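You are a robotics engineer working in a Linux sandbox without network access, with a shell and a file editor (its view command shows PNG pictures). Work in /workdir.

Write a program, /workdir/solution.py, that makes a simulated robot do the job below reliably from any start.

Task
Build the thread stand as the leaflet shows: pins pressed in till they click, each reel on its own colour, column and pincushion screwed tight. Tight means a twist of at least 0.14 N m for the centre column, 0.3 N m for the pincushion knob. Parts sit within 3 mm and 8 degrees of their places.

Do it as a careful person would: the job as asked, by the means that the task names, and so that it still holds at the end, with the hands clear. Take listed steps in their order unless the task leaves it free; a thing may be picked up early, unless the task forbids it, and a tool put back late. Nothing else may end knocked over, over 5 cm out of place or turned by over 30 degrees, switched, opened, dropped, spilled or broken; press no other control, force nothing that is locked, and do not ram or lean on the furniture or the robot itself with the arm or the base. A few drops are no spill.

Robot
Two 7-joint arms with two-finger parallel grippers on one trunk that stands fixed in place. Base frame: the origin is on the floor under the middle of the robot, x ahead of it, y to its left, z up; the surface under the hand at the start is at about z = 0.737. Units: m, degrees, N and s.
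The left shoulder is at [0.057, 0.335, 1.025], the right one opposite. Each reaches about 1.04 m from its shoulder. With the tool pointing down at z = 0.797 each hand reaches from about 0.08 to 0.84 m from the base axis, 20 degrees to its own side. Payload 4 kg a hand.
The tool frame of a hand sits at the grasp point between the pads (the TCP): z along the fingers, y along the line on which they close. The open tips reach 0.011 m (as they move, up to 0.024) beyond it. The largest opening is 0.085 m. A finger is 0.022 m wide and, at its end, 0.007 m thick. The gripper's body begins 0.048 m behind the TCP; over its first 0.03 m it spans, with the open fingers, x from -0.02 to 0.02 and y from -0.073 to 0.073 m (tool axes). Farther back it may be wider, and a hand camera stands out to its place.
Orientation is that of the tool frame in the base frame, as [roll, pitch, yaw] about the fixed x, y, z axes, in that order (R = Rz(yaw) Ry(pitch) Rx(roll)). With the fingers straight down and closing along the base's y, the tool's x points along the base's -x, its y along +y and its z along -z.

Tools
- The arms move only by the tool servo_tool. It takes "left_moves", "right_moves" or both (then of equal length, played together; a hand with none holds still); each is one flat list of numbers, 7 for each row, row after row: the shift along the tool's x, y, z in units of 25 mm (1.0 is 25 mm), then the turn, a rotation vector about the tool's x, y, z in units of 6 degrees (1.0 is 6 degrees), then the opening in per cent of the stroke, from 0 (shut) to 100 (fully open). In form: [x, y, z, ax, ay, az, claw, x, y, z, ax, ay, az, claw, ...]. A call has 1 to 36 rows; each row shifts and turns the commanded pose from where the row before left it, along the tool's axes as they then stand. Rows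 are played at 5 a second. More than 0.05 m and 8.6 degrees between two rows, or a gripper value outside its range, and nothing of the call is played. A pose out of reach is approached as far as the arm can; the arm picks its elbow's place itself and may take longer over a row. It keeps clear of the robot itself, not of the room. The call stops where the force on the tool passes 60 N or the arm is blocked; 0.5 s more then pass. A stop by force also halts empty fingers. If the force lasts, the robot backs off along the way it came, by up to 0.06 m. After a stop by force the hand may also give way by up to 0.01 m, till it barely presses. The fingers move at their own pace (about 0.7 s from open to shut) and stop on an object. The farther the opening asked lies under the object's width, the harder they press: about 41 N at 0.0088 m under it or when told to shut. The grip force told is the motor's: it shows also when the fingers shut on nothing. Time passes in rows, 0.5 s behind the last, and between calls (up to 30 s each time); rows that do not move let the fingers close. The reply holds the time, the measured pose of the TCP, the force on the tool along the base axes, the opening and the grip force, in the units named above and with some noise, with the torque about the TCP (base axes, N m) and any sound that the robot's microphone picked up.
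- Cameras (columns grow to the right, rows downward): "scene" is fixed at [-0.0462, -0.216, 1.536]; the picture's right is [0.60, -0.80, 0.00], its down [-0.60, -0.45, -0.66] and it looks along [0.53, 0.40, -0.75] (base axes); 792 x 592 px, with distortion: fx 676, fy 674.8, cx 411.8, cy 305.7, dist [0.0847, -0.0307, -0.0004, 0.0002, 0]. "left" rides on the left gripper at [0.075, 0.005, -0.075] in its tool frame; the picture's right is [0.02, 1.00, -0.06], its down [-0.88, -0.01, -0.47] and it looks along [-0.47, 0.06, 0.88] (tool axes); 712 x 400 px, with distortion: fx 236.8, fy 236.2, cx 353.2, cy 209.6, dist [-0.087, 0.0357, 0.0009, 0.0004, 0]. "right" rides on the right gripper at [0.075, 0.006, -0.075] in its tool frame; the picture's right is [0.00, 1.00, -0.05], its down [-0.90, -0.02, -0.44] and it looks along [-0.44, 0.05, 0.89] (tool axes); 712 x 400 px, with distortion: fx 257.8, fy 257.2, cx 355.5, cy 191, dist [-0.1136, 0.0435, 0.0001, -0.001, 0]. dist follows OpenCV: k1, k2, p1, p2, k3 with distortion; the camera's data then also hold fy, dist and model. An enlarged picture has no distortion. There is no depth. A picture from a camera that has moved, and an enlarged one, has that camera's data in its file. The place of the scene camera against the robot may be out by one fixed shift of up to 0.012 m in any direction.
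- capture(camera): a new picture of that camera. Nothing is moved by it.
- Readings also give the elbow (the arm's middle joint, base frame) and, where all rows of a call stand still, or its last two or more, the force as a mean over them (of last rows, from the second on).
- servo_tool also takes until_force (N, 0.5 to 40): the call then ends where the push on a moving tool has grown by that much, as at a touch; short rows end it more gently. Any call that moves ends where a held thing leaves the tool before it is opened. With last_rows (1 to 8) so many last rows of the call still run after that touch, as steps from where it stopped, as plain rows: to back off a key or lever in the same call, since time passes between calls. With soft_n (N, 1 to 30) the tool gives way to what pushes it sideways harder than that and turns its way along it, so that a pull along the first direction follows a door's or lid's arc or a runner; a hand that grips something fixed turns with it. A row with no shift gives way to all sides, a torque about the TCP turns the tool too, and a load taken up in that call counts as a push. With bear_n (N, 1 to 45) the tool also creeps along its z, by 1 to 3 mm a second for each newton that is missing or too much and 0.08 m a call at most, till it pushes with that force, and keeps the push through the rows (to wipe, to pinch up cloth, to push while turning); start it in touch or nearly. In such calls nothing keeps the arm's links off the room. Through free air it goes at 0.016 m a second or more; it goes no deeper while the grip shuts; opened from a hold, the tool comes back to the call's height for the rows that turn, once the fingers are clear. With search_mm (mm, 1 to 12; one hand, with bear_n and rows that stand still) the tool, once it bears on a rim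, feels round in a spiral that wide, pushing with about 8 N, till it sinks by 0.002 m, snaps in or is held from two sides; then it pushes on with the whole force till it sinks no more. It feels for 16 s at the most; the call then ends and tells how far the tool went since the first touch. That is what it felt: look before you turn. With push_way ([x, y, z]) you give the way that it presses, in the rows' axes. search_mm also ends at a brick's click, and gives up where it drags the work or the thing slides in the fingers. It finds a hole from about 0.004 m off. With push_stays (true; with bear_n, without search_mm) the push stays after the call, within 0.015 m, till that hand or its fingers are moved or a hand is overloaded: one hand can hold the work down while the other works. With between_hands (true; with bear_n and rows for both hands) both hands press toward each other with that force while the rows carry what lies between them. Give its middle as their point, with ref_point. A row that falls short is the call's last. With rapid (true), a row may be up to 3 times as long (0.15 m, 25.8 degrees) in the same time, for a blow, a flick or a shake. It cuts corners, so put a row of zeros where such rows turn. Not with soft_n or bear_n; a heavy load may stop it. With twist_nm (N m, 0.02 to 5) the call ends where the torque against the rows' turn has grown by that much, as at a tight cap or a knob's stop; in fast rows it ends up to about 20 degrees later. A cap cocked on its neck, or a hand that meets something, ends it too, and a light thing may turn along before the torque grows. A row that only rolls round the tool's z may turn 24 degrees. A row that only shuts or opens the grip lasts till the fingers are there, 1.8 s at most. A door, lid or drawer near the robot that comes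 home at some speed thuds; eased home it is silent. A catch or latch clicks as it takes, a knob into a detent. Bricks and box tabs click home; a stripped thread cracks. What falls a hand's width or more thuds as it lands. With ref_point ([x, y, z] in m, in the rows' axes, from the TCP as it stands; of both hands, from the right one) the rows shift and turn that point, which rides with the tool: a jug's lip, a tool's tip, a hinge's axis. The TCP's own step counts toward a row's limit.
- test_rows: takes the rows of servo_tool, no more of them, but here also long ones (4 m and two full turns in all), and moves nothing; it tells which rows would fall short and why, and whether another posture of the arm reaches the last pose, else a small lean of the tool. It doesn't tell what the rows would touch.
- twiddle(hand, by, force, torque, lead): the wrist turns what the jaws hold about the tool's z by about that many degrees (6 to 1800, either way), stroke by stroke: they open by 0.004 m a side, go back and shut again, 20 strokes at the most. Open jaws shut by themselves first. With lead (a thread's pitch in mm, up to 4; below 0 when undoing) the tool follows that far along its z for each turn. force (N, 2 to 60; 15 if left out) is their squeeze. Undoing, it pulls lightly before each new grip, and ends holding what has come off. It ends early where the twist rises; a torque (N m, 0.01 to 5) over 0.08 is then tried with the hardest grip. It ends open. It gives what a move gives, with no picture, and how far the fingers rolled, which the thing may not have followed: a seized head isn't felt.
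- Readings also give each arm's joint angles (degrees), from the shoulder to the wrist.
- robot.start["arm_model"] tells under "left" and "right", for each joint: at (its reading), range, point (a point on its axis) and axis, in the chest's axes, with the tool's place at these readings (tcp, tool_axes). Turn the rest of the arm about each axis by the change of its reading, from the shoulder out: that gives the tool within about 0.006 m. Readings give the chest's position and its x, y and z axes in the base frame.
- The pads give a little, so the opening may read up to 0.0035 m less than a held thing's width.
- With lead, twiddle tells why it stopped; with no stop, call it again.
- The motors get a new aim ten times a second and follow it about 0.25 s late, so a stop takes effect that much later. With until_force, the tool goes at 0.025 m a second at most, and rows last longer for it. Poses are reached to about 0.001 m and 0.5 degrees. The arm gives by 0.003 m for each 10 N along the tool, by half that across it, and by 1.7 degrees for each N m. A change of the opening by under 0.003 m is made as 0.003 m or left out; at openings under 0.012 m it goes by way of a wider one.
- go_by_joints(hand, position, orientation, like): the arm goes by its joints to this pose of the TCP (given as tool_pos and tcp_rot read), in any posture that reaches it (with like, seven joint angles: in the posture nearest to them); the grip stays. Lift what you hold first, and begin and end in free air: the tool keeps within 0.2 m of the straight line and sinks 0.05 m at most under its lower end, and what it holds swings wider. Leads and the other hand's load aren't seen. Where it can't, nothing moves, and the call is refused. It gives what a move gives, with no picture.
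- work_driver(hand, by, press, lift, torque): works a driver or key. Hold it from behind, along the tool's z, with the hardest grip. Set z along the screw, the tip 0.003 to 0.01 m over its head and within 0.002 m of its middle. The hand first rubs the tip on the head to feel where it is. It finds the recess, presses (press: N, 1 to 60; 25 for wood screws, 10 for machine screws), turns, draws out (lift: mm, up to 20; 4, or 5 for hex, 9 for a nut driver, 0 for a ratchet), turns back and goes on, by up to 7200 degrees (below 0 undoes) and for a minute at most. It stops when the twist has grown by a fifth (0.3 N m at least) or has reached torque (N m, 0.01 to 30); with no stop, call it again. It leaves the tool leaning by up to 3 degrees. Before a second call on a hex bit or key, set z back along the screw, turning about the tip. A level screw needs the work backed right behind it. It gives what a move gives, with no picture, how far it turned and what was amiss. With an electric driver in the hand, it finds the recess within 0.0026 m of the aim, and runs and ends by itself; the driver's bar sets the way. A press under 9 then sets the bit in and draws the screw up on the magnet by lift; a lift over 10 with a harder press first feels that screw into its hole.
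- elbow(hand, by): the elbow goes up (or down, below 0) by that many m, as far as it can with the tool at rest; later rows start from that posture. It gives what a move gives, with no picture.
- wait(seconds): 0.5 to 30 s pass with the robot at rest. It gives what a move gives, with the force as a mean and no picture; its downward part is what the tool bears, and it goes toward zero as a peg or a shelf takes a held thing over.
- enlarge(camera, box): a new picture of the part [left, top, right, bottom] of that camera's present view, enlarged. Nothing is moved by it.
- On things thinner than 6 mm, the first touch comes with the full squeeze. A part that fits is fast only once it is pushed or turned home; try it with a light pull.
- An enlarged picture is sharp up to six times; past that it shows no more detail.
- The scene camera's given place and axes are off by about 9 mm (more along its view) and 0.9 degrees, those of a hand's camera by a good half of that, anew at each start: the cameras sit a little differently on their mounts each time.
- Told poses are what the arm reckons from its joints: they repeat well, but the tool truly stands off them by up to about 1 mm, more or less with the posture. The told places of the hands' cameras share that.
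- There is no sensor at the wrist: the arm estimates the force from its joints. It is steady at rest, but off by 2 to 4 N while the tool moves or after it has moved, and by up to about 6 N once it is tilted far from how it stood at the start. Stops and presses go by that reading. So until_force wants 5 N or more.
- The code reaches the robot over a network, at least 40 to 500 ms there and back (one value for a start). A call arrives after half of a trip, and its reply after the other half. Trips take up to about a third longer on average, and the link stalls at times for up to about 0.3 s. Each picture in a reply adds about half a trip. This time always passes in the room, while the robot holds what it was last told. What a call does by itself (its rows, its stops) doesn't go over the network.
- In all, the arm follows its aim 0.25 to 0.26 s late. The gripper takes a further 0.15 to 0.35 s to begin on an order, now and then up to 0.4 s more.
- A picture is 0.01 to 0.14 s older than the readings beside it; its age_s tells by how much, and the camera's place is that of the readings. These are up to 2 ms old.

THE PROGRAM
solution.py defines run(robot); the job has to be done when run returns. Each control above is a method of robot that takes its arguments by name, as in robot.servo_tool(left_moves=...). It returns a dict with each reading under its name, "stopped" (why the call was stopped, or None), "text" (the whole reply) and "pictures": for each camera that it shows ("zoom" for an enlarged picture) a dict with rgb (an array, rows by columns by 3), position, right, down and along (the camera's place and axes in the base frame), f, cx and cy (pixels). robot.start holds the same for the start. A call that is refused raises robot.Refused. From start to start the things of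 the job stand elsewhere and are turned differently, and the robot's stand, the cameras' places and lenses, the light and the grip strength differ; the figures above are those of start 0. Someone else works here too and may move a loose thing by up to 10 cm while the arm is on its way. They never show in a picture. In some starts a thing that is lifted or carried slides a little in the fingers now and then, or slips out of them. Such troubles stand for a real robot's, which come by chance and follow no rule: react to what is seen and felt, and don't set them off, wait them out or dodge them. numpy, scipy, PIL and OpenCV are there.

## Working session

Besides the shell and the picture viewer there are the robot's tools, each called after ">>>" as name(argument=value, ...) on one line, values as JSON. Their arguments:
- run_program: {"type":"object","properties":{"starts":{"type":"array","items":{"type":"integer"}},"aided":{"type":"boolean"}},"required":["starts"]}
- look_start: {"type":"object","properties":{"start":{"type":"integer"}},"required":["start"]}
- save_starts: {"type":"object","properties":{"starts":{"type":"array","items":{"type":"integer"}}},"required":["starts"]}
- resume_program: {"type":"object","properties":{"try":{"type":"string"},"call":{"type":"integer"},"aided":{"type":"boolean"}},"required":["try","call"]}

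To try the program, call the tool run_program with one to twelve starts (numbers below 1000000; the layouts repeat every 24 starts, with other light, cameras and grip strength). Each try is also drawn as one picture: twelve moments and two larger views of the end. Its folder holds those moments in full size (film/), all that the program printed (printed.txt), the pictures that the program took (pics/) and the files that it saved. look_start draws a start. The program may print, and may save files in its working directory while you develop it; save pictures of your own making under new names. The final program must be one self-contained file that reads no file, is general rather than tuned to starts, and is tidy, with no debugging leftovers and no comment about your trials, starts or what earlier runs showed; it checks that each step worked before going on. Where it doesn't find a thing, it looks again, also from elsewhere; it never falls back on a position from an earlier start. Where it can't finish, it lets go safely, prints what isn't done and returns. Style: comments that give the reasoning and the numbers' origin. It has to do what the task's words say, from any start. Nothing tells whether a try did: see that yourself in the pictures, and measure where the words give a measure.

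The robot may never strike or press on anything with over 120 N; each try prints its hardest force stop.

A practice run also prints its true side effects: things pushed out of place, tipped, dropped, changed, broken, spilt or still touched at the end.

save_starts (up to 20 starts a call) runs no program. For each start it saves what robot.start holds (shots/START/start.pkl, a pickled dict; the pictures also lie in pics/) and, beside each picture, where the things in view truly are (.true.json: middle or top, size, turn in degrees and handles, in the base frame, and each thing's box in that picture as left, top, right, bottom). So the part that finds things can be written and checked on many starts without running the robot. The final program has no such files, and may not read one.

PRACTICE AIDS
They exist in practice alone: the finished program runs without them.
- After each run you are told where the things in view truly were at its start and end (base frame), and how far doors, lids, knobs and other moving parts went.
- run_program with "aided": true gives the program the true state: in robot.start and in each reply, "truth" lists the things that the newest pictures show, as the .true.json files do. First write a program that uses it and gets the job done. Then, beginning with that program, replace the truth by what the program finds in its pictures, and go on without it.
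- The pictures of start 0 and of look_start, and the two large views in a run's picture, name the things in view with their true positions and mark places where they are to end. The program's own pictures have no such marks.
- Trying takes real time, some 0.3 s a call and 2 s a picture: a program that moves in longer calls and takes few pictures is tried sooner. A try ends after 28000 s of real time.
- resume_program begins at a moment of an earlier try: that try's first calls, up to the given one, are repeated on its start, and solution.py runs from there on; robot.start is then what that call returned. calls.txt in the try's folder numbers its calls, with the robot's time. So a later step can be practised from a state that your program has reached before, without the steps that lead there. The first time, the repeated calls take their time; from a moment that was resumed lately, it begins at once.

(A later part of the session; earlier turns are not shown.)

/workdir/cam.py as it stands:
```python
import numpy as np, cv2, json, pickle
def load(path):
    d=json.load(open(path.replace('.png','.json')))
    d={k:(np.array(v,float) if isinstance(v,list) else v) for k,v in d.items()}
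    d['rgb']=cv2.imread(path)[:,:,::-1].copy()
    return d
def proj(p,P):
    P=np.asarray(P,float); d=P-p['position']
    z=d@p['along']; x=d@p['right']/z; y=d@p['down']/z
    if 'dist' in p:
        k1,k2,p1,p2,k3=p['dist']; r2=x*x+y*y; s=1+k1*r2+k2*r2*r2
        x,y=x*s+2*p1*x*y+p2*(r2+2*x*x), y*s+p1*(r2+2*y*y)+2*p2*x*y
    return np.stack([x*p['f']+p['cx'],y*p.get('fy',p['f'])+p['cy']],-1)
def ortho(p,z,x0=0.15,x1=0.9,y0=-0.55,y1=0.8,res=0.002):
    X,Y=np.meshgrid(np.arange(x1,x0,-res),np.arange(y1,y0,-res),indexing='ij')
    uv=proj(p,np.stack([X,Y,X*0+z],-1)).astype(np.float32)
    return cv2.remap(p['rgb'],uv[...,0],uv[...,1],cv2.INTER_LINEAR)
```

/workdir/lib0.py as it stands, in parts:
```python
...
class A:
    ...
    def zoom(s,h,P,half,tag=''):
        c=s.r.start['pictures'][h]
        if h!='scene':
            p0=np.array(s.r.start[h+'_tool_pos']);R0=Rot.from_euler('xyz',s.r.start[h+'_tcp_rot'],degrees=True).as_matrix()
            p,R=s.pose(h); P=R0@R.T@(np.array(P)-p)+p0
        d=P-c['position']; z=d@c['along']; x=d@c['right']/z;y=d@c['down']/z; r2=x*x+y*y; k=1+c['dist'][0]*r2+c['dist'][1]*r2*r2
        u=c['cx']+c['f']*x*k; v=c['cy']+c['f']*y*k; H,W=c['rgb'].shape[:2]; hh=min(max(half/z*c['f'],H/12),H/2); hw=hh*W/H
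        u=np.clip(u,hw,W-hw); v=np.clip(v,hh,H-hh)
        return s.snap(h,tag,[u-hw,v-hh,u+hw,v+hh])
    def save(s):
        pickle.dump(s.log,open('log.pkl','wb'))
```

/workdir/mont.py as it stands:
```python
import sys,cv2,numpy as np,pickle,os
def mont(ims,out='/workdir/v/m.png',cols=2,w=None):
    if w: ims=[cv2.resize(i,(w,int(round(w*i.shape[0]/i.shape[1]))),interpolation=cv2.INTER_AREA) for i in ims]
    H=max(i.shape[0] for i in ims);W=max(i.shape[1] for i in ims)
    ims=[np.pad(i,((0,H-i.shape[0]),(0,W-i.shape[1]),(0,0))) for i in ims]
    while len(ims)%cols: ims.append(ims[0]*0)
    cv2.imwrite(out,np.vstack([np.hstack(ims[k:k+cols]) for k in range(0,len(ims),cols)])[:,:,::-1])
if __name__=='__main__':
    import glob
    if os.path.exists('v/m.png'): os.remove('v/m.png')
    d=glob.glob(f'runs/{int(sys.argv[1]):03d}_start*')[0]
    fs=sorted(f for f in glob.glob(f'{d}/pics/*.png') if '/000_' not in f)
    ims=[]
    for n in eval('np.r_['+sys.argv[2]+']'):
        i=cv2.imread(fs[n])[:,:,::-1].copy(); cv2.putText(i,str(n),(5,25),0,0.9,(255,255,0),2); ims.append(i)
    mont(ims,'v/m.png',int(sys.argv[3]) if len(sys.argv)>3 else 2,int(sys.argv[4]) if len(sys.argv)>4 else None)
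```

>>> run_program(starts=[0], aided=true)

```text
start 0: the program ran to its end; ended at 146 s after 120 calls; force stops 0; side effects: none; picture: runs/007_start0/film.png
truly, at the start (base frame, m): thread stand base middle [0.538, 0.195, 0.764], turned -83.0 degrees; red cotton reel middle [0.402, 0.451, 0.768], turned 144.0 degrees; orange cotton reel middle [0.489, 0.404, 0.768], turned 115.0 degrees; yellow cotton reel middle [0.501, 0.625, 0.768], turned 83.0 degrees; green cotton reel middle [0.43, 0.375, 0.768], turned 128.0 degrees; blue cotton reel middle [0.516, 0.511, 0.768], turned -165.0 degrees; purple cotton reel middle [0.616, 0.558, 0.768], turned -11.0 degrees; wound bobbin middle [0.388, 0.243, 0.752], turned 49.0 degrees; wound bobbin middle [0.371, -0.151, 0.752], turned 22.0 degrees; wound bobbin middle [0.369, 0.106, 0.752], turned -87.0 degrees; wound bobbin middle [0.475, -0.112, 0.752], turned 75.0 degrees; wound bobbin middle [0.347, -0.095, 0.752], turned -36.0 degrees; bobbin tier middle [0.569, -0.179, 0.76], turned 107.0 degrees; spool pin middle [0.624, 0.362, 0.776], turned 114.0 degrees; spool pin middle [0.627, 0.394, 0.776], turned -19.0 degrees; spool pin middle [0.657, 0.443, 0.776], turned 81.0 degrees
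truly, at the end (base frame, m): thread stand base middle [0.538, 0.195, 0.764], turned -83.0 degrees; red cotton reel middle [0.402, 0.451, 0.768], turned 144.0 degrees; orange cotton reel middle [0.489, 0.404, 0.768], turned 115.0 degrees; yellow cotton reel middle [0.501, 0.625, 0.768], turned 83.0 degrees; green cotton reel middle [0.423, 0.305, 0.768], turned 127.0 degrees; blue cotton reel middle [0.516, 0.511, 0.768], turned -165.0 degrees; purple cotton reel middle [0.616, 0.558, 0.768], turned -11.0 degrees; wound bobbin middle [0.388, 0.243, 0.752], turned 49.0 degrees; wound bobbin middle [0.369, 0.106, 0.752], turned -87.0 degrees; wound bobbin middle [0.475, -0.112, 0.752], turned 75.0 degrees; wound bobbin middle [0.347, -0.095, 0.752], turned -36.0 degrees; bobbin tier middle [0.569, -0.179, 0.76], turned 107.0 degrees; spool pin middle [0.624, 0.362, 0.776], turned 114.0 degrees; spool pin middle [0.627, 0.394, 0.776], turned -19.0 degrees; spool pin middle [0.657, 0.443, 0.776], turned 81.0 degrees; spool pin middle [0.641, 0.479, 0.776], turned 35.0 degrees
] [-15.2, 46.7, -22.8, 75.7, 19.1, 61.3, 59.8] 0.0852 None False
left 3 [0.1 0.4 0.7] [ 0.09 -0.1  -0.45] [-0.2 -0.2  0.1] [ 0.13 -0.1  -0.36] [7.8, 55.5, -11.7, 53.9, 29.9, 87.5, 48.2] 0.0852 None False
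left 9 [-0.5 -0.4  0.7] [ 0.  -0.2  0.1] [-0.5 -0.3  0.8] [ 0.  -0.1 -0. ] [-64.7, 32.1, -65.5, 91.6, 30.0, 75.8, 135.0] 0.0852 None False
right 7 [ 0.3 -1.   0.7] [ 0.3 -0.  -0.1] [ 0.4 -0.8  0.7] [ 0.4 -0.1 -0.1] [1.4, 46.8, -25.9, 80.2, 22.4, 58.2, 137.9] 0.0852 None False
right 10 [ 0.4  0.6 -0.3] [ 0.1 -0.1 -0.2] [ 0.5  0.5 -0.1] [ 0.1 -0.1 -0.2] [11.1, 41.5, -5.4, 86.1, 4.6, 52.7, 72.2] 0.0852 None False
right 11 [-0.1  0.2  0.8] [0.25 0.1  0.09] [-0.1  0.3  0.8] [0.25 0.1  0.09] [33.0, 25.0, 2.7, 119.0, 55.9, 22.0, 89.0] 0.0852 None False
right 4 [ 0. -0.  0.] [0.2 0.  0. ] [-0.1  0.1  0.1] [ 0.2 -0.1  0. ] [22.9, 45.3, -24.2, 66.6, 18.1, 71.6, 123.7] 0.0852 None False
right 10 [0.1 0.4 0.9] [ 0.  -0.   0.2] [0.  0.2 0.6] [0.1 0.  0.1] [30.8, 39.8, -6.2, 73.7, 4.2, 66.8, 52.7] 0.0852 None False
right 11 [-0.1  0.4  0.1] [ 0.2  -0.3  -0.17] [0.3 0.5 0.3] [ 0.2 -0.3  0. ] [51.3, 26.8, -11.0, 100.0, 44.2, 52.1, 81.6] 0.0852 None False
right 5 [0.5 0.1 0.4] [0. 0. 0.] [0.6 0.6 0.4] [ 0.1 -0.2  0.1] [19.6, 55.1, -30.3, 45.1, 24.7, 84.3, 129.3] 0.0852 None False
right 10 [ 0.2 -0.1  0.3] [ 0.  -0.1  0.2] [0.3 0.1 0.3] [ 0.  -0.1 -0. ] [22.9, 48.7, -14.9, 54.4, 11.5, 78.1, 54.8] 0.0852 None False
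right 11 [-0.9  0.3  0.3] [ 0.1 -0.3  0. ] [-0.4  0.4  0.2] [ 0.15 -0.3   0.26] [35.1, 31.5, -20.6, 89.4, 47.2, 55.0, 92.0] 0.0852 None False
right 4 [0.3 0.6 0. ] [0.2 0.  0.2] [0.5 0.2 0.2] [ 0.  -0.1  0.3] [38.4, 58.2, -30.7, 41.2, 25.9, 85.1, 111.6] 0.0852 None False
right 9 [ 0.5  0.2 -0.3] [-0.3 -0.2  0.2] [ 0.5  0.2 -0.3] [-0.3 -0.1 -0. ] [41.9, 56.4, -18.2, 41.8, 15.5, 83.3, 45.9] 0.0852 None False
right 9 [0.9 0.1 0. ] [-0.4 -0.1  0.4] [ 0.9  0.3 -0.4] [-0.4 -0.1  0.2] [46.0, 55.8, -5.2, 41.1, 4.7, 83.5, -19.7] 0.0852 None False
right 9 [0.2 0.7 0.1] [0.1 0.2 0.5] [ 0.3  0.6 -0.2] [0.1 0.2 0.3] [50.1, 55.0, 7.8, 42.4, -6.2, 82.7, -85.2] 0.0852 None False
right 9 [ 0.3  0.4 -0.9] [0.2 0.1 0.3] [ 0.4  0.3 -0.3] [0.2 0.  0.2] [54.2, 55.5, 20.6, 42.8, -16.8, 83.7, -150.5] 0.0852 None False
right 2 [ 0.6  0.4 -0.2] [0.13 0.   0.1 ] [ 0.6  0.5 -0.1] [0.13 0.   0.1 ] [53.6, 40.2, 19.5, 77.4, -25.0, 53.3, -136.8] 0.0852 None False
right 2 [ 1.   0.5 -0.2] [0.1 0.1 0.1] [ 1.   0.3 -0.4] [0.1 0.  0.1] [52.8, 54.9, 19.8, 34.6, -16.0, 92.1, -151.8] 0.0852 None False
```

```bash
cd /workdir; d=$(ls -d runs/* | tail -1); echo $d; cut -c1-420 $d/printed.txt | sed 's/  */ /g'; python3 mont.py 7 8:30 4 480
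```

```text
runs/007_start0
right 6 [0.6 0.4 0.2] [-0.1 -0.3 0.2] [0.6 0.4 0.1] [-0.1 -0.3 0.2] [-20.6, 14.7, -26.2, 96.2, 6.9, 70.5, 142.7] 0.0852 None False
left 4 [-0.1 1. 1.3] [ 0. 0. -0.] [-0.1 1. 1.3] [ 0. 0. -0.] [-11.5, 39.8, -47.0, 85.5, 30.3, 68.0, 139.6] 0.0852 None False
left 3 [-0.5 0.7 0.5] [ 0. 0.1 -0. ] [-0.4 1. 1. ] [ 0. 0. -0.] [-8.8, 48.1, -42.2, 87.9, 36.1, 58.2, 136.6] 0.0852 None False
left 9 [-0.3 0.5 -0.3] [-0.1 0. -0.1] [ 0.2 -0.4 -0.1] [-0.1 -0. 0. ] [-1.9, 41.7, -24.9, 91.8, 21.0, 51.3, 79.1] 0.0852 None False
left 9 [-0.6 0.1 0.3] [-0.1 0.1 -0.4] [-0.4 0.1 0.2] [-0.1 0.1 -0.2] [10.3, 36.9, -6.4, 97.0, 5.1, 46.4, 20.8] 0.0852 None False
left 9 [-0.8 -0.6 0.2] [ 0.2 0.1 -0.2] [-0.3 -0.4 0.7] [ 0.1 0.1 -0.1] [25.7, 37.2, 12.8, 96.4, -10.2, 47.6, -38.6] 0.0852 None False
left 3 [0. 0.2 0.6] [ 0.1 0.1 -0.1] [-0.3 -0.2 0.1] [ 0.1 0.1 -0.1] [24.7, 31.6, 14.1, 87.1, -8.1, 62.4, -38.8] 0.0852 None False
left 11 [0.4 0.2 0.5] [0.05 0. 0.19] [0.1 0.1 0.4] [ 0. 0. -0.] [-11.0, 30.1, -20.0, 107.9, -4.0, 34.7, 57.5] 0.0852 None False
left 13 [ 0.5 -0.6 0.1] [-0.07 -0.2 0.1 ] [ 0.5 -0.5 -0.2] [-0.1 -0.1 -0. ] [4.1, 31.7, -27.0, 104.5, 38.3, 42.4, 105.8] 0.0852 None False
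left 3 [-0.3 -1. 0.2] [-0. -0.5 -0. ] [-0.1 -0.8 -0.1] [ 0.1 -0.1 -0.1] [4.2, 32.9, -35.8, 107.9, 25.7, 47.3, 106.5] 0.0852 None False
0.0852
left 1 [-0.1 -0.8 -0.1] [ 0.1 -0.1 -0.1] [-0.1 -0.8 -0.1] [ 0.1 -0.1 -0.1] [4.2, 32.8, -35.8, 107.9, 25.7, 47.3, 106.5] 0.0423 None False
0.0423
left 1 [-0.1 -0.8 -0.1] [ 0.1 -0.1 -0.1] [-0.1 -0.8 -0.1] [ 0.1 -0.1 -0.1] [4.2, 32.8, -35.8, 107.9, 25.7, 47.3, 106.5] 0.0124 None False
0.0124
left 1 [-0.1 -0.7 -0.1] [ 0.1 -0.1 -0.1] [-0.1 -0.8 -0.1] [ 0.1 -0.1 -0.1] [4.2, 32.8, -35.8, 107.9, 25.7, 47.3, 106.5] 0.0 None False
0.0
left 2 [-0.1 -0.1 0.4] [-0.2 -0.2 -0.1] [ 0. -0.4 0.1] [-0.1 -0.2 -0.2] [12.0, 32.8, -33.6, 115.2, 28.1, 40.1, 96.4] 0.0852 None False
left 11 [ 0.5 -0.4 -0.2] [-0.1 -0.1 -0. ] [ 0.6 -0.4 -0.2] [-0.1 -0.1 -0.1] [28.7, 28.7, -9.5, 115.7, 7.7, 36.3, 26.6] 0.0852 None False
left 3 [-0.3 0.4 0.3] [ 0.07 -0. -0.27] [-0.4 0.1 0. ] [ 0.12 -0. -0.18] [50.3, 43.5, 6.3, 83.5, 6.3, 76.1, 22.2] 0.0852 None False
left 12 [ 0.2 -0.2 0.6] [ 0.3 -0.1 0.2] [-0.2 -0.4 0.2] [ 0.1 -0.1 0.1] [-41.7, 35.0, -49.4, 115.7, 37.1, 46.1, 130.4] 0.0852 None False
left 11 [-0.2 -1.1 0.3] [-0.2 -0.2 -0.2] [-0.3 -0.9 0.3] [-0.2 -0.2 -0. ] [-25.0, 27.8, -24.5, 116.0, 17.7, 40.0, 59.3] 0.0852 None False
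left 3 [-0.5 -0.3 0.7] [ 0.03 -0.2 -0.36] [-0.5 -0.3 0.4] [ 0.03 -0.3 -0.36] [6.1, 33.9, -15.0, 101.7, 30.3, 66.0, 32.2] 0.0852 None False
left 12 [-0.7 -0.1 -0.6] [ 0.1 0.1 -0. ] [-0.7 0.3 -0. ] [-0. -0.1 -0.2] [-24.7, 51.9, -43.2, 75.4, 36.1, 66.3, 138.2] 0.0852 None False
left 11 [-0.3 -0.4 0.4] [ 0.2 -0.2 0. ] [-0.5 -0.1 0.2] [ 0.1 -0.2 0.1] [-15.2, 46.7, -22.8, 75.7, 19.1, 61.3, 59.8] 0.0852 None False
left 3 [0.1 0.4 0.7] [ 0.09 -0.1 -0.45] [-0.2 -0.2 0.1] [ 0.13 -0.1 -0.36] [7.8, 55.5, -11.7, 53.9, 29.9, 87.5, 48.2] 0.0852 None False
left 9 [-0.5 -0.4 0.7] [ 0. -0.2 0.1] [-0.5 -0.3 0.8] [ 0. -0.1 -0. ] [-64.7, 32.1, -65.5, 91.6, 30.0, 75.8, 135.0] 0.0852 None False
right 7 [ 0.3 -1. 0.7] [ 0.3 -0. -0.1] [ 0.4 -0.8 0.7] [ 0.4 -0.1 -0.1] [1.4, 46.8, -25.9, 80.2, 22.4, 58.2, 137.9] 0.0852 None False
right 10 [ 0.4 0.6 -0.3] [ 0.1 -0.1 -0.2] [ 0.5 0.5 -0.1] [ 0.1 -0.1 -0.2] [11.1, 41.5, -5.4, 86.1, 4.6, 52.7, 72.2] 0.0852 None False
right 11 [-0.1 0.2 0.8] [0.25 0.1 0.09] [-0.1 0.3 0.8] [0.25 0.1 0.09] [33.0, 25.0, 2.7, 119.0, 55.9, 22.0, 89.0] 0.0852 None False
right 4 [ 0. -0. 0.] [0.2 0. 0. ] [-0.1 0.1 0.1] [ 0.2 -0.1 0. ] [22.9, 45.3, -24.2, 66.6, 18.1, 71.6, 123.7] 0.0852 None False
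right 10 [0.1 0.4 0.9] [ 0. -0. 0.2] [0. 0.2 0.6] [0.1 0. 0.1] [30.8, 39.8, -6.2, 73.7, 4.2, 66.8, 52.7] 0.0852 None False
right 11 [-0.1 0.4 0.1] [ 0.2 -0.3 -0.17] [0.3 0.5 0.3] [ 0.2 -0.3 0. ] [51.3, 26.8, -11.0, 100.0, 44.2, 52.1, 81.6] 0.0852 None False
right 5 [0.5 0.1 0.4] [0. 0. 0.] [0.6 0.6 0.4] [ 0.1 -0.2 0.1] [19.6, 55.1, -30.3, 45.1, 24.7, 84.3, 129.3] 0.0852 None False
right 10 [ 0.2 -0.1 0.3] [ 0. -0.1 0.2] [0.3 0.1 0.3] [ 0. -0.1 -0. ] [22.9, 48.7, -14.9, 54.4, 11.5, 78.1, 54.8] 0.0852 None False
right 11 [-0.9 0.3 0.3] [ 0.1 -0.3 0. ] [-0.4 0.4 0.2] [ 0.15 -0.3 0.26] [35.1, 31.5, -20.6, 89.4, 47.2, 55.0, 92.0] 0.0852 None False
right 4 [0.3 0.6 0. ] [0.2 0. 0.2] [0.5 0.2 0.2] [ 0. -0.1 0.3] [38.4, 58.2, -30.7, 41.2, 25.9, 85.1, 111.6] 0.0852 None False
right 9 [ 0.5 0.2 -0.3] [-0.3 -0.2 0.2] [ 0.5 0.2 -0.3] [-0.3 -0.1 -0. ] [41.9, 56.4, -18.2, 41.8, 15.5, 83.3, 45.9] 0.0852 None False
right 9 [0.9 0.1 0. ] [-0.4 -0.1 0.4] [ 0.9 0.3 -0.4] [-0.4 -0.1 0.2] [46.0, 55.8, -5.2, 41.1, 4.7, 83.5, -19.7] 0.0852 None False
right 9 [0.2 0.7 0.1] [0.1 0.2 0.5] [ 0.3 0.6 -0.2] [0.1 0.2 0.3] [50.1, 55.0, 7.8, 42.4, -6.2, 82.7, -85.2] 0.0852 None False
right 9 [ 0.3 0.4 -0.9] [0.2 0.1 0.3] [ 0.4 0.3 -0.3] [0.2 0. 0.2] [54.2, 55.5, 20.6, 42.8, -16.8, 83.7, -150.5] 0.0852 None False
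right 2 [ 0.6 0.4 -0.2] [0.13 0. 0.1 ] [ 0.6 0.5 -0.1] [0.13 0. 0.1 ] [53.6, 40.2, 19.5, 77.4, -25.0, 53.3, -136.8] 0.0852 None False
right 2 [ 1. 0.5 -0.2] [0.1 0.1 0.1] [ 1. 0.3 -0.4] [0.1 0. 0.1] [52.8, 54.9, 19.8, 34.6, -16.0, 92.1, -151.8] 0.0852 None False
```

View /workdir/v/m.png

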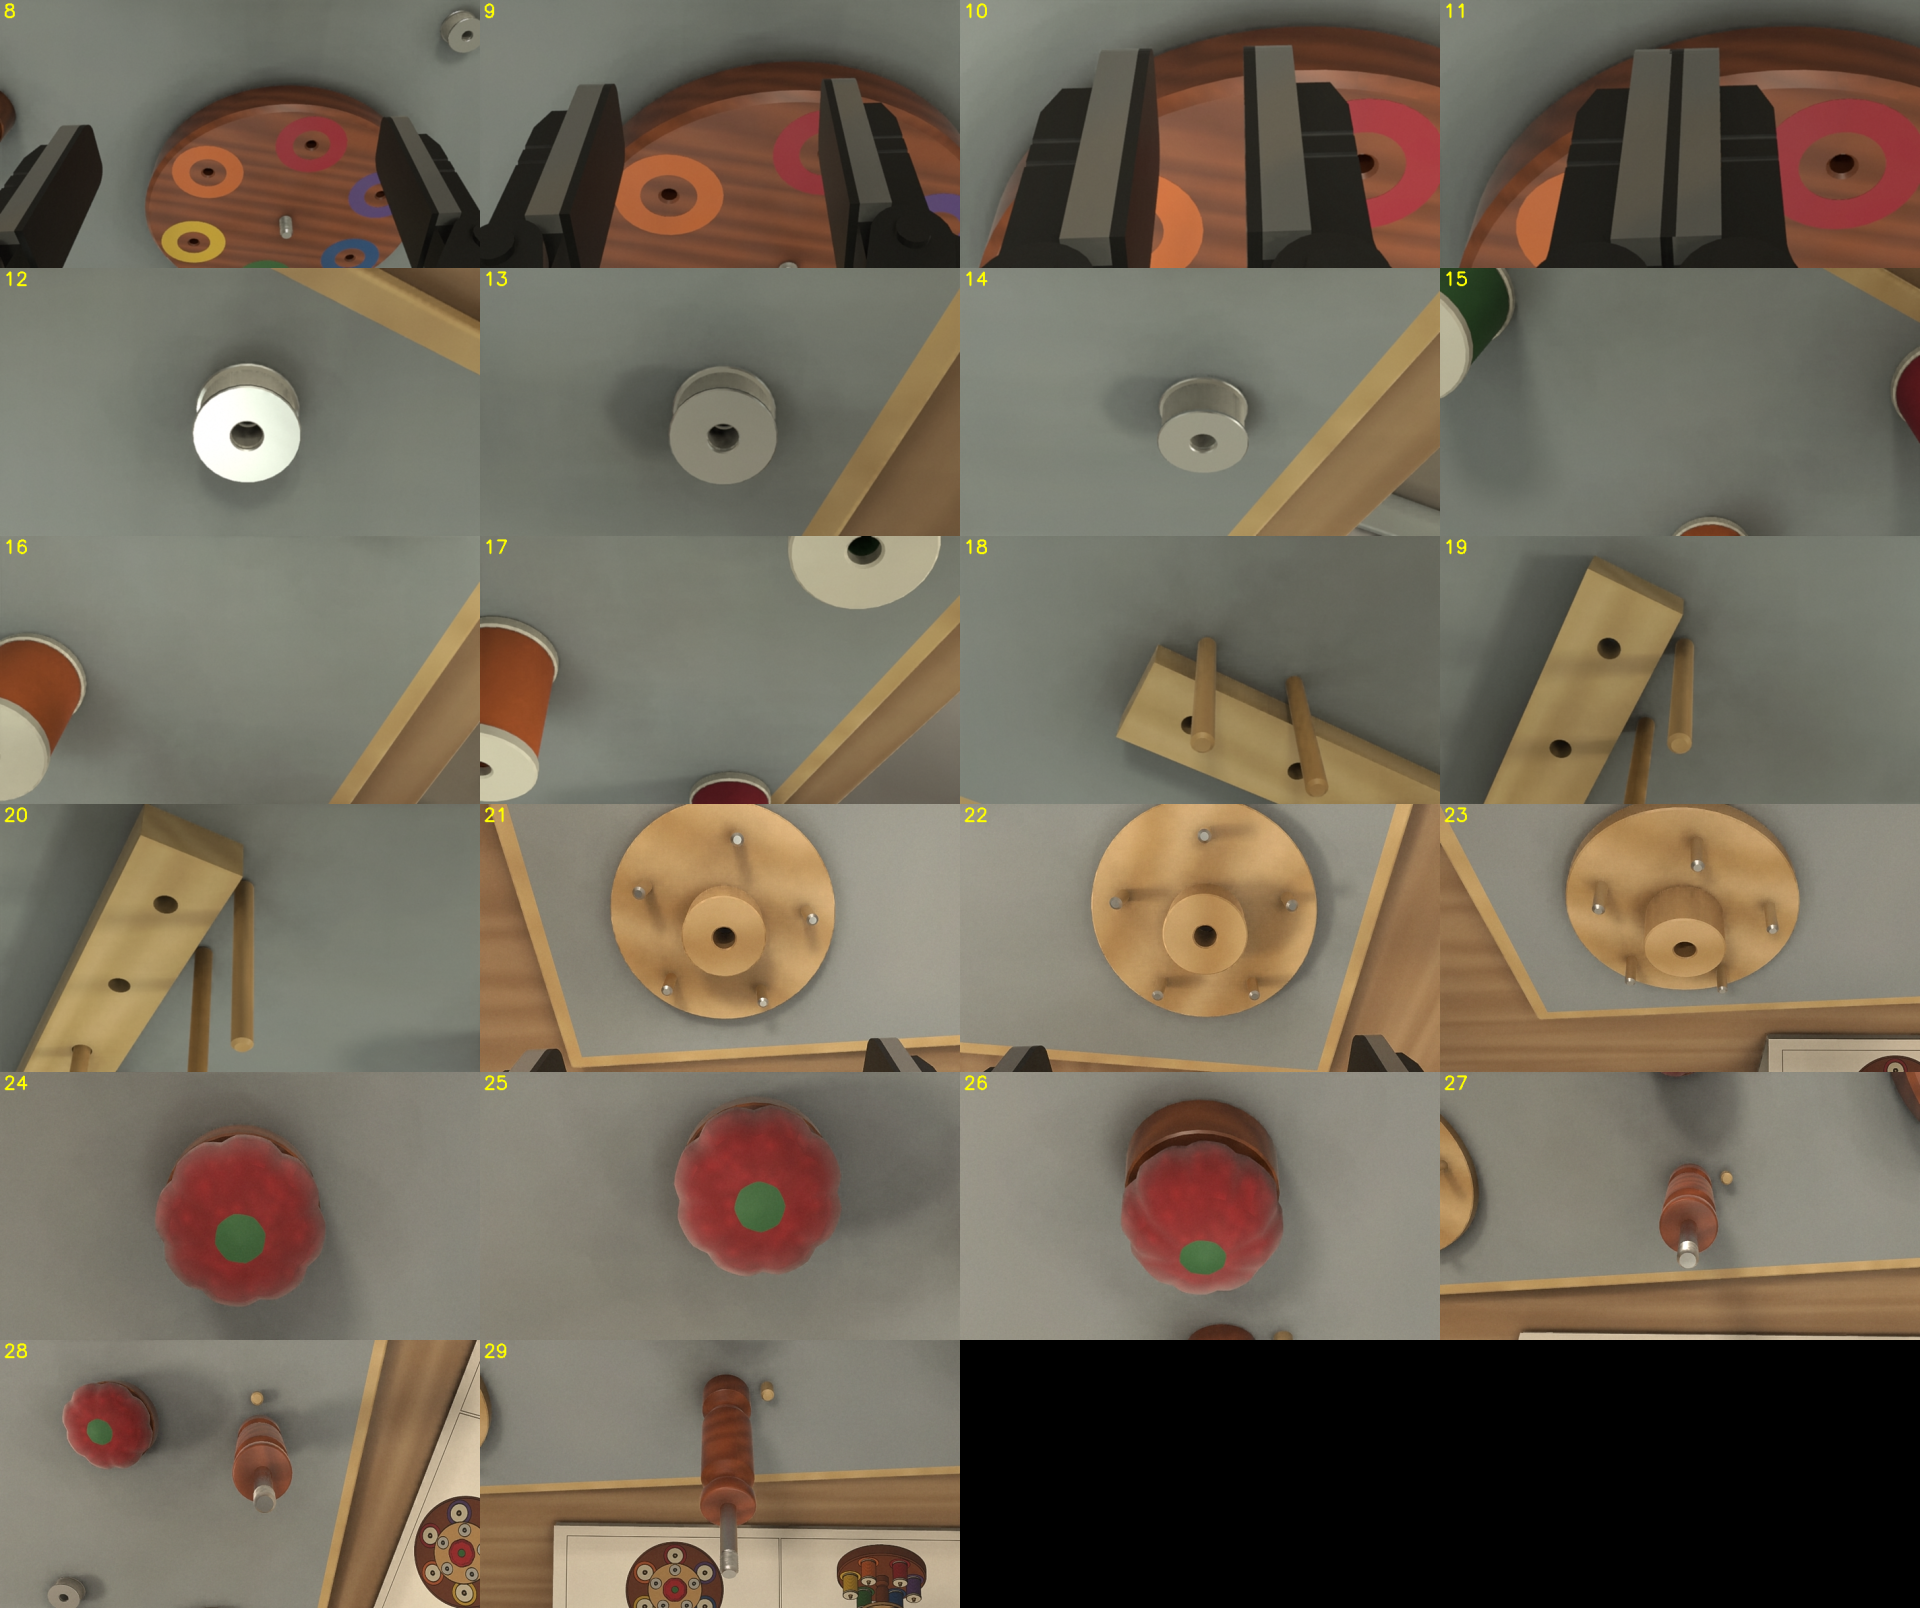

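```bash
cd /workdir; cat > meas.py <<'E'
import numpy as np, cv2, pickle
from scipy.spatial.transform import Rotation as Rot
from scipy.optimize import least_squares
from mont import mont
np.set_printoptions(precision=3,suppress=True,linewidth=160)
class V:
    def __init__(s,p,X=np.zeros(6)):
        s.p=p; s.img=cv2.GaussianBlur(p['rgb'].astype(np.float32),(0,0),0.8); s.f=p['f']; s.c=np.array([p['cx'],p['cy']])
        s.R0=Rot.from_matrix(np.stack([p['right'],p['down'],p['along']],1)).as_matrix(); s.C0=np.array(p['position']); s.set(X)
    def set(s,X):
        s.C=s.C0+s.R0@X[:3]*1e-3; s.R=s.R0@Rot.from_rotvec(X[3:6],degrees=True).as_matrix()
    def proj(s,P):
        d=(P-s.C)@s.R; return d[...,:2]/d[...,2:]*s.f+s.c
    def edges(s,P,T,L):
        u=s.proj(P); t=s.proj(P+T*1e-4)-u; t/=np.linalg.norm(t,axis=1)[:,None]; n=np.stack([t[:,1],-t[:,0]],1)
        k=np.arange(-L-1,L+1.01,0.5); q=(u[:,None]+n[:,None]*k[None,:,None]).astype(np.float32)
        pr=cv2.remap(s.img,q[...,0],q[...,1],cv2.INTER_CUBIC,borderMode=cv2.BORDER_REPLICATE)
        g=np.linalg.norm(pr[:,2:]-pr[:,:-2],axis=2); k=k[1:-1]
        pk=(g[:,1:-1]>=g[:,2:])&(g[:,1:-1]>g[:,:-2]); sc=g[:,1:-1]*pk*np.exp(-(k[1:-1]/L)**2)
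        i=sc.argmax(1)+1; r=np.arange(len(i)); a,b,c=g[r,i-1],g[r,i],g[r,i+1]
        off=k[i]+0.25*(a-c)/np.minimum(a-2*b+c,-1e-6)
        ok=(sc.max(1)>2)&(u>3).all(1)&(u<np.array(s.img.shape[1::-1])-3).all(1)
        return u+n*off[:,None],n,ok
    def draw(s,P):
        im=s.p['rgb'].copy()
        for u in s.proj(P): cv2.circle(im,tuple(np.round(u*16).astype(int)),10,(0,255,255),-1,cv2.LINE_AA,4)
        return im
def circ(c,r,n=32):
    a=np.arange(n)*2*np.pi/n; return np.array(c)+r*np.stack([np.cos(a),np.sin(a),0*a],1),np.stack([-np.sin(a),np.cos(a),0*a],1)
def cat(l): return np.vstack([x[0] for x in l]),np.vstack([x[1] for x in l])
def base(q):
    c=q[:3]*1e-3; l=[]
    for k in range(6):
        a=np.radians(q[3]+60*k); h=c+q[4]*1e-3*np.array([np.cos(a),np.sin(a),0]); l+=[circ(h,q[5]*1e-3),circ(h,q[6]*1e-3)]
    return cat(l)
def calib(ps,q0,pp=0):
    vs=[V(p) for p in ps]; obs=[]
    for v in vs:
        v.c=v.c+pp
        X=np.zeros(6)
        for L in (10,8,6,4,3,2):
            P,T=base(q0); e,n,ok=v.edges(P,T,L)
            def res(X): v.set(X); return np.r_[((v.proj(P)-e)*n).sum(1)[ok],X*0.02]
            X=least_squares(res,X,loss='cauchy',f_scale=L/6).x; v.set(X)
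        obs.append((e,n,ok))
    def res(z):
        P,T=base(z[6:]); out=[]
        for v,(e,n,ok) in zip(vs,obs): v.set(z[:6]); out.append(((v.proj(P)-e)*n).sum(1)[ok])
        return np.concatenate(out)
    r=least_squares(res,np.r_[np.zeros(6),q0],loss='cauchy',f_scale=0.5)
    print('X',r.x[:6],'base',r.x[6:],'med res',np.median(np.abs(r.fun)))
    for v,(e,n,ok) in zip(vs,obs):
        v.set(r.x[:6])
        def res1(d):
            P,T=base(r.x[6:]); c=r.x[6:9]*1e-3; P=(P-c)@Rot.from_rotvec(d[3:],degrees=True).as_matrix().T+c+d[:3]*1e-3
            return ((v.proj(P)-e)*n).sum(1)[ok]
        s=least_squares(res1,np.zeros(6),loss='cauchy',f_scale=0.2); print('   ',s.x,np.median(np.abs(s.fun)).round(3),ok.sum())
    return r.x
if __name__=='__main__':
    L=pickle.load(open('runs/007_start0/log.pkl','rb'))
    q0=np.array([538,195,766,-83-90,61.5,20.4,10.4]); out={}
    for h in ('left','right'): out[h]=calib([p for p in L if p['tag']=='cal' and p['hand']==h],q0)
    pickle.dump(out,open('cal0.pkl','wb'))
E
python3 meas.py
```

```text
X [ -5.174 -15.228  20.515   0.252   0.882  -1.974] base [ 542.414  192.645  735.621 -170.46    63.382   20.805   10.779] med res 0.5798030951701837
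    [-10.082   0.015  -2.236  -0.667  -0.793  -0.199] 0.67 160
    [ 0.004  0.025  0.089 -0.251  0.073 -0.028] 0.137 384
    [-4.542 -3.476 -0.869  0.277 -0.547 -0.156] 0.653 154
    [ 0.116  0.174 -1.737  1.225  1.199  0.132] 0.7 154
    [-4.203  1.396  1.953  3.882  6.209 -4.535] 0.744 194
    [-1.284  4.951 -5.539  2.768  3.375 -1.321] 0.71 144
    [ 0.038  0.046 -0.051 -0.198  0.276 -0.011] 0.11 384
    [-1.312  1.644  2.113 -0.367 -0.157  0.02 ] 0.643 169
X [-1.502 -0.062  3.053 -0.388  0.377 -0.204] base [ 535.768  190.9    768.121 -172.408   62.702   20.547   10.664] med res 0.44390885828662585
    [ 6.317  3.529 -7.224  9.911  4.653  2.222] 0.756 193
    [  2.9     0.254 -10.454   5.832  -2.21   -0.166] 0.75 167
    [-0.429  0.984 -8.683  7.7   -1.243  0.896] 0.803 167
    [ 3.273  3.298 -6.776  3.48  -0.592 -1.106] 0.557 176
    [-0.17  -0.25   0.585  0.003 -0.009 -0.008] 0.09 384
    [ 0.191  0.266 -0.413 -0.033 -0.072 -0.049] 0.097 384
    [ -0.229   3.503   6.723 -11.902   3.701  -1.74 ] 0.804 209
```

```bash
cd /workdir; python3 - <<'E'
s=open('meas.py').read()
s=s.replace("""    def draw(s,P):""","""    def shift(s,P,T,rng=12):
        gx=cv2.Sobel(s.img,-1,1,0)/8; gy=cv2.Sobel(s.img,-1,0,1)/8
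        bl=lambda a:cv2.GaussianBlur(a.sum(2),(0,0),1.5)
        xx,yy,xy=bl(gx*gx),bl(gy*gy),bl(gx*gy); A=np.dstack([xx-yy,2*xy])/(xx+yy+4)[...,None]
        g=np.arange(-rng,rng+.1,1)*1e-3; D=np.array([[a,b,0] for a in g for b in g])
        t=s.proj(P+T*1e-4)-s.proj(P); a=2*np.arctan2(t[:,1],t[:,0]); q=s.proj(P[None]+D[:,None]).astype(np.float32)
        m=cv2.remap(A,q[...,0],q[...,1],cv2.INTER_LINEAR); sc=-(m[...,0]*np.cos(a)+m[...,1]*np.sin(a)).mean(1)
        return D[sc.argmax()],sc.max()
    def draw(s,P):""")
s=s.replace("""        X=np.zeros(6)
        for L in (10,8,6,4,3,2):""","""        X=np.zeros(6); d,sc=v.shift(*base(q0)); X[:3]=-v.R0.T@d*1e3; v.set(X)
        for L in (8,8,6,6,4,3,2):""").replace("61.5,20.4,10.4","62.5,20.4,10.6")
open('meas.py','w').write(s)
E
python3 meas.py
```

```text
X [ 0.625 -3.371 -9.958  0.046  0.245 -0.09 ] base [ 537.771  195.311  769.422 -172.464   62.968   20.637   10.689] med res 0.19505223114829856
    [ 0.081  0.08  -0.005  0.089 -0.015  0.026] 0.121 384
    [ 0.138 -0.128  0.07   0.059 -0.014 -0.001] 0.108 384
    [-0.023  0.019 -0.179  0.072  0.065  0.015] 0.107 384
    [-0.131  0.068  0.099 -0.039  0.008  0.005] 0.113 384
    [ 0.116  0.062 -0.13  -0.017 -0.022  0.016] 0.136 383
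    [-0.062  0.115 -0.005 -0.084  0.083  0.003] 0.13 384
    [ 0.023 -0.123  0.22  -0.048  0.178  0.006] 0.096 384
    [-0.128 -0.066  0.074 -0.033  0.041  0.009] 0.12 384
X [-0.489  5.35   4.505 -0.497 -0.034  0.622] base [ 537.896  194.869  771.066 -173.328   62.442   20.447   10.621] med res 0.16966217547148735
    [ 0.045  0.275 -0.21  -0.002  0.049 -0.009] 0.086 384
    [ 0.01  -0.065 -0.044  0.153  0.099  0.013] 0.091 384
    [-0.026  0.028 -0.018  0.1    0.05   0.02 ] 0.095 352
    [-0.121 -0.064 -0.088  0.128  0.02   0.017] 0.085 384
    [ 0.158  0.038 -0.177  0.048 -0.032 -0.016] 0.078 384
    [ 0.242 -0.142  0.076  0.105  0.126 -0.029] 0.096 384
    [-0.112 -0.132  0.27   0.083 -0.028  0.014] 0.077 384
```

```bash
cd /workdir; cat > t1.py <<'E'
from meas import *
import cam
L=pickle.load(open('runs/006_start0/log.pkl','rb'))
for a,b in zip(L[::2],L[1::2]):
    H,W=b['rgb'].shape[:2]; u,v=np.meshgrid(np.arange(W),np.arange(H))
    d=a['along']+((u-b['cx'])/b['f'])[...,None]*a['right']+((v-b['cy'])/b['f'])[...,None]*a['down']
    q=cam.proj(a,a['position']+d).astype(np.float32); w=cv2.remap(a['rgb'],q[...,0],q[...,1],cv2.INTER_CUBIC)
    g=lambda i:cv2.cvtColor(i,cv2.COLOR_RGB2GRAY).astype(np.float32)
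    M=np.eye(2,3,dtype=np.float32); _,M=cv2.findTransformECC(g(w),g(b['rgb']),M,cv2.MOTION_AFFINE,(3,100,1e-6),None,5)
    print(round(b['f']/a['f'],2),M@[W/2,H/2,1]-[W/2,H/2],(M[0,0]-1)*1e3,(M[1,1]-1)*1e3,(a['position']-b['position'])*1e3, 'fy' in b)
L=pickle.load(open('runs/007_start0/log.pkl','rb')); X=pickle.load(open('cal0.pkl','rb'))
ims=[]
for p in L[8:12]:
    v=V(p,X['left']); P,R=p['pose']
    y,z=np.meshgrid(np.arange(-60,60,.1),np.arange(30,-30,-.1))
    q=v.proj(P+np.stack([y*0+11,y,z],-1)*1e-3@R.T).astype(np.float32); im=cv2.remap(p['rgb'],q[...,0],q[...,1],cv2.INTER_CUBIC)
    g=im.astype(float).mean(2)
    from scipy.signal import find_peaks
    gap=[85.2,42.3,12.4,0][len(ims)]
    for zz in (8,-8):
        pr=np.abs(np.gradient(g[300-zz*10-10:300-zz*10+10].mean(0))); k=find_peaks(pr,height=2.5)[0]; print(gap,zz,[round(y[0,i]-np.sign(y[0,i])*gap/2,2) for i in k if -1<abs(y[0,i])-gap/2<9])
    for sg in (-1,1):
        c=int(600+sg*(gap/2+4)*10); pr=np.linalg.norm(np.gradient(im[:,c-10:c+10].astype(float).mean(1),axis=0),axis=1); k=find_peaks(pr,height=3)[0]; print('   z',z[k,0])
    ims.append(im)
mont(ims,w=800)
E
python3 t1.py | sed 's/np.float64//g'
```

```text
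2.3 [0.527 0.706] -0.16534328 -0.18054247 [0. 0. 0.] False
1.53 [-0.273 -0.14 ] -1.3135672 1.3949871 [ 0.  -0.2 -0.1] False
1.7 [0.085 0.422] -0.09250641 1.5459061 [-0.1  0.1 -0.1] False
1.7 [0.345 0.455] -0.48840046 1.2031794 [-0.1  0.  -0.1] False
1.7 [0.476 0.464] 0.044345856 1.6564131 [0.  0.  0.1] False
2.45 [-0.858  0.537] -0.36287308 -1.0098219 [ 0.  -0.4  0. ] False
4.18 [1.289 0.957] 0.85902214 3.51727 [0.  0.  0.1] False
1.89 [0.437 0.671] 0.078082085 2.5131702 [0. 0. 0.] False
85.2 8 [(-5.9), (-1.0), (-0.8), (2.0), (7.1)]
85.2 -8 [(-6.2), (-1.1), (2.1), (7.2)]
   z [  8.  -24.  -24.2 -24.6 -25.1 -25.3 -25.5 -26.1 -26.6]
   z [  8.1   7.9 -26.1 -27.6 -27.8 -28.1]
42.3 8 [(-6.15), (-1.15), (0.55), (2.15), (7.25)]
42.3 -8 [(-6.25), (-1.15), (0.55), (2.05), (7.15)]
   z [ 19.3 -14.8 -16.3 -16.6 -24.2]
   z [ 19.6  19.  -14.7 -17.1 -17.5 -18.4 -26.8]
12.4 8 [(-6.1), (-1.1), (0.5), (0.5), (2.1), (7.1)]
12.4 -8 [(-6.2), (-1.1), (0.4), (2.0), (7.1)]
   z [ 21.3  20.9 -12.6 -13.9 -14.1 -16.6]
   z [ 26.4  25.8  21.6  21.1 -12.6 -14.4 -17.6]
0 8 [(-5.3), (-0.3), (1.3), (6.0)]
0 -8 [(-5.3), (-0.3), (1.3), (6.0)]
   z [ 21.1  20.5 -13.1 -13.8 -14.2 -14.6 -16.9]
   z [ 25.   24.1  21.1  20.5 -13.1 -14.2 -17.3]
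```

View /workdir/v/m.png

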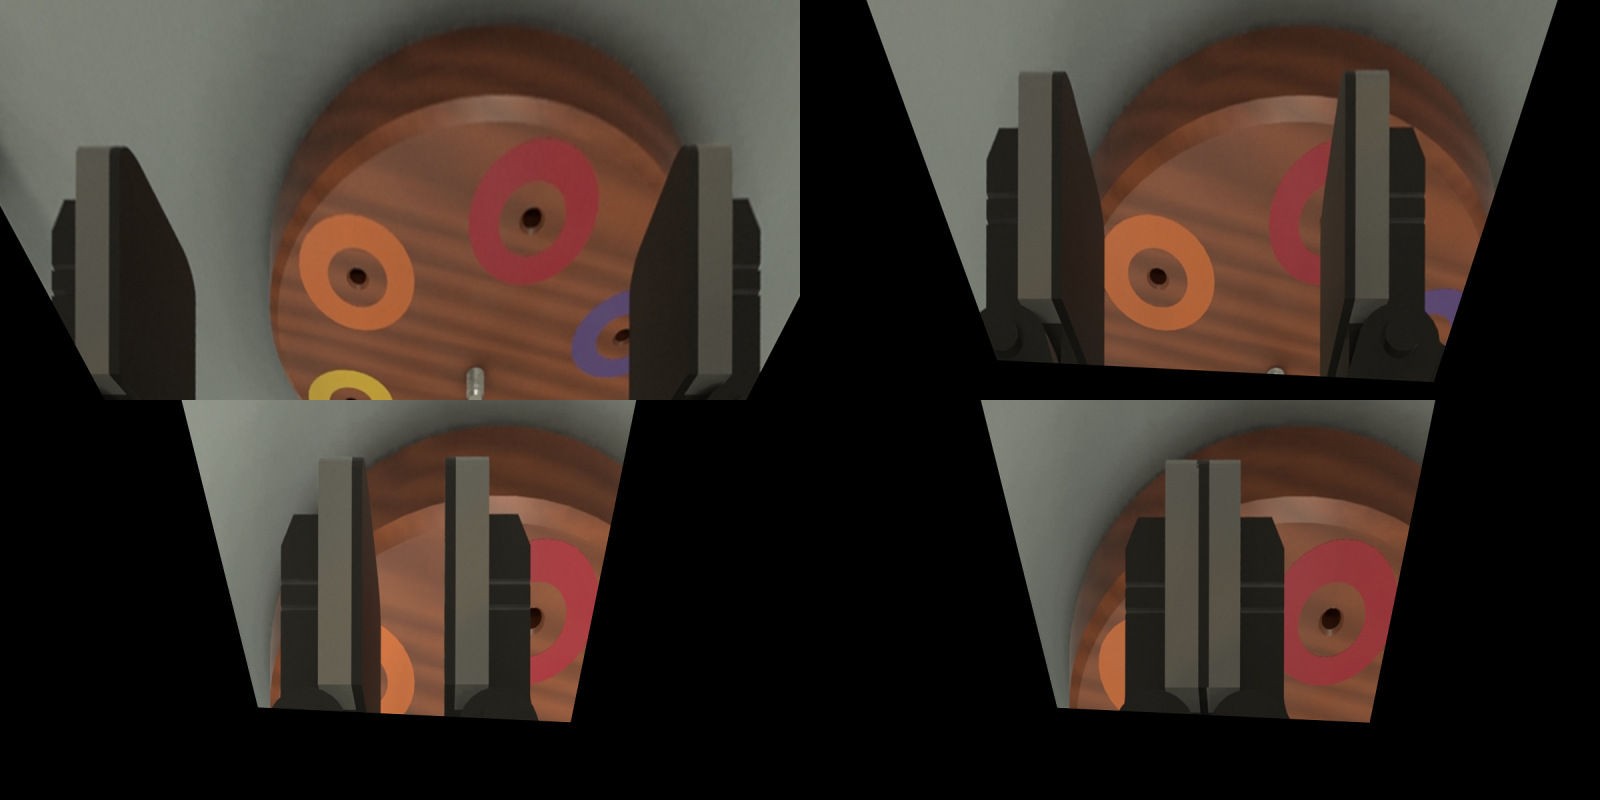

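```bash
cd /workdir; cat > t2.py <<'E'
from meas import *
import meas
from scipy.ndimage import maximum_filter
L=pickle.load(open('runs/007_start0/log.pkl','rb'))
q0=np.array([538,195,769,-83-90,62.8,20.6,10.7]); X={}
import io,contextlib
for h in ('left','right'):
    with contextlib.redirect_stdout(io.StringIO()) as f: X[h]=calib([p for p in L if p['tag']=='cal' and p['hand']==h],q0,-0.5)
    print(f.getvalue().split('\n')[0])
# right: hold base as left saw it
vs=[V(p,X['right']) for p in L if p['tag']=='cal' and p['hand']=='right']; obs=[]
for v in vs: v.c=v.c-.5; obs.append(v.edges(*base(X['right'][6:]),3))
P,T=base(X['left'][6:])
def res(z):
    o=[]
    for v,(e,n,ok) in zip(vs,obs): v.set(z[:6]); o.append(((v.proj(P+[z[6]*1e-3,z[7]*1e-3,0])-e)*n).sum(1)[ok])
    return np.concatenate(o)
r=least_squares(res,np.r_[X['right'][:6],0,0],loss='cauchy',f_scale=.5); print(r.x,np.median(abs(r.fun))); X['right'][:6]=r.x[:6]
pickle.dump(X,open('cal0.pkl','wb'))
def field(v,sg):
    gx=cv2.Sobel(v.img,-1,1,0)/8; gy=cv2.Sobel(v.img,-1,0,1)/8
    bl=lambda a:cv2.GaussianBlur(a.sum(2),(0,0),sg)
    xx,yy,xy=bl(gx*gx),bl(gy*gy),bl(gx*gy); v.A=np.dstack([xx-yy,2*xy])/((xx+yy+1)**.75)[...,None]
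def score(v,P,T):
    t=v.proj(P+T*1e-4)-v.proj(P); a=2*np.arctan2(t[...,1],t[...,0]); q=v.proj(P).astype(np.float32)
    m=cv2.remap(v.A,q[...,0],q[...,1],cv2.INTER_LINEAR); return -(m[...,0]*np.cos(a)+m[...,1]*np.sin(a))
for tag,c,r,zr,rm in (('bobbin',[369,106,757.5],10.3,(744,760),12),('tier',[569,-179,773.5],15,(744,778),52),('cushion',[519.3,1,785],5.5,(744,792),24),('column',[600,-10,830],13,(744,880),16),('pin',[624,362,807],2.6,(744,810),4),('cal',[538,195,769],87,(744,785),92)):
    vs=[V(p,X[p['hand']]) for p in L if p['tag']==tag or tag=='cal' and p['tag']=='finger']
    for v in vs: v.c=v.c-.5; field(v,1.5)
    q=np.r_[c,r].astype(float); U,T=circ([0,0,0],1,48)
    for st,nn in ((1,4),(0.5,3),(.2,3),(.07,3),(.03,3)):
        if st<.5:
            for v in vs: field(v,0.3)
        g=np.arange(-nn,nn+1)*st; D=np.array(np.meshgrid(g,g,g*1.5,g*.3)).reshape(4,-1).T+q
        sc=sum(score(v,(D[:,None,:3]+U[None]*D[:,3,None,None])*1e-3,T).mean(1) for v in vs); q=D[sc.argmax()]
    print(tag,q)
    rs=np.arange(1,rm,.05); zs=np.arange(*zr,.1)
    S=np.array([sum(score(v,(np.r_[q[:2],z]+U[None]*rs[:,None,None])*1e-3,T).mean(1) for v in vs)/len(vs) for z in zs])
    pk=np.argwhere((S==maximum_filter(S,(11,11)))); pk=sorted(pk,key=lambda p:-S[tuple(p)])[:12]
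    print('   ',[(round(float(rs[b]),2),round(float(zs[a]),1),round(float(S[a,b]),2)) for a,b in pk])
    np.save(f'v/{tag}.npy',q)
E
python3 t2.py
```

```text
X [ 0.357 -3.614 -9.881  0.063  0.254 -0.161] base [ 537.768  195.311  769.434 -172.375   62.962   20.636   10.687] med res 0.19553746006144426
X [-0.793  5.108  4.782 -0.472 -0.014  0.555] base [ 537.813  194.869  771.02  -173.244   62.399   20.432   10.613] med res 0.170141228100067
[-1.788  4.32   3.991 -0.509  0.377 -0.219 -0.254  0.447] 0.19816848635275103
bobbin [368.63  106.74  756.69   10.183]
    [(3.1, 756.7, 5.36), (10.2, 756.7, 4.84), (10.3, 746.2, 2.33), (9.1, 745.7, 1.5), (1.35, 752.9, 1.46), (1.45, 755.3, 1.35), (1.0, 754.9, 1.33), (1.05, 758.8, 1.28), (8.25, 751.9, 1.2), (7.0, 749.1, 1.17), (11.95, 753.3, 1.16), (6.6, 748.1, 1.15)]
tier [ 568.91  -178.47   772.99    16.542]
    [(4.45, 773.1, 6.61), (48.85, 753.5, 4.57), (16.55, 773.0, 3.97), (2.55, 766.3, 2.21), (45.85, 759.2, 1.53), (1.3, 763.0, 1.45), (16.65, 754.7, 1.15), (18.9, 767.0, 1.14), (16.45, 753.1, 1.14), (50.55, 756.7, 1.13), (48.1, 763.9, 1.11), (48.05, 764.9, 1.09)]
cushion [525.48    1.53  786.785   6.046]
    [(6.05, 786.8, 1.85), (20.5, 762.8, 1.37), (21.0, 763.6, 1.35), (19.85, 761.9, 1.33), (3.8, 784.2, 1.31), (21.15, 762.3, 1.28), (21.5, 776.0, 1.27), (22.6, 770.2, 1.25), (19.5, 760.0, 1.21), (19.75, 764.9, 1.21), (20.95, 776.0, 1.21), (21.15, 778.1, 1.2)]
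column [606.4    -9.1   831.95   12.775]
    [(2.15, 856.8, 2.36), (12.6, 830.9, 2.23), (12.8, 831.9, 2.2), (2.8, 871.8, 2.06), (2.65, 868.4, 2.02), (2.4, 858.2, 1.86), (2.0, 869.1, 1.53), (1.15, 864.5, 1.52), (12.0, 827.3, 1.49), (3.9, 862.7, 1.47), (12.85, 762.2, 1.43), (10.85, 822.3, 1.39)]
pin [623.87 362.54 805.89   2.93]
    [(2.95, 805.9, 3.24), (2.05, 807.1, 2.08), (3.05, 747.4, 1.28), (1.25, 802.7, 1.1), (3.05, 795.9, 0.98), (3.0, 801.6, 0.82), (3.05, 758.9, 0.78), (3.05, 759.6, 0.77), (3.0, 761.1, 0.77), (3.05, 798.7, 0.76), (1.0, 809.0, 0.73), (3.05, 762.6, 0.71)]
cal [537.57  195.67  766.045  88.584]
    [(2.85, 781.4, 4.81), (88.6, 766.0, 2.91), (3.8, 769.4, 2.83), (85.65, 769.8, 2.39), (4.45, 776.0, 1.92), (90.5, 768.7, 1.28), (6.8, 772.1, 1.12), (43.0, 769.5, 1.01), (74.45, 782.7, 0.57), (72.85, 784.1, 0.55), (59.75, 768.8, 0.54), (3.25, 750.5, 0.5)]
```

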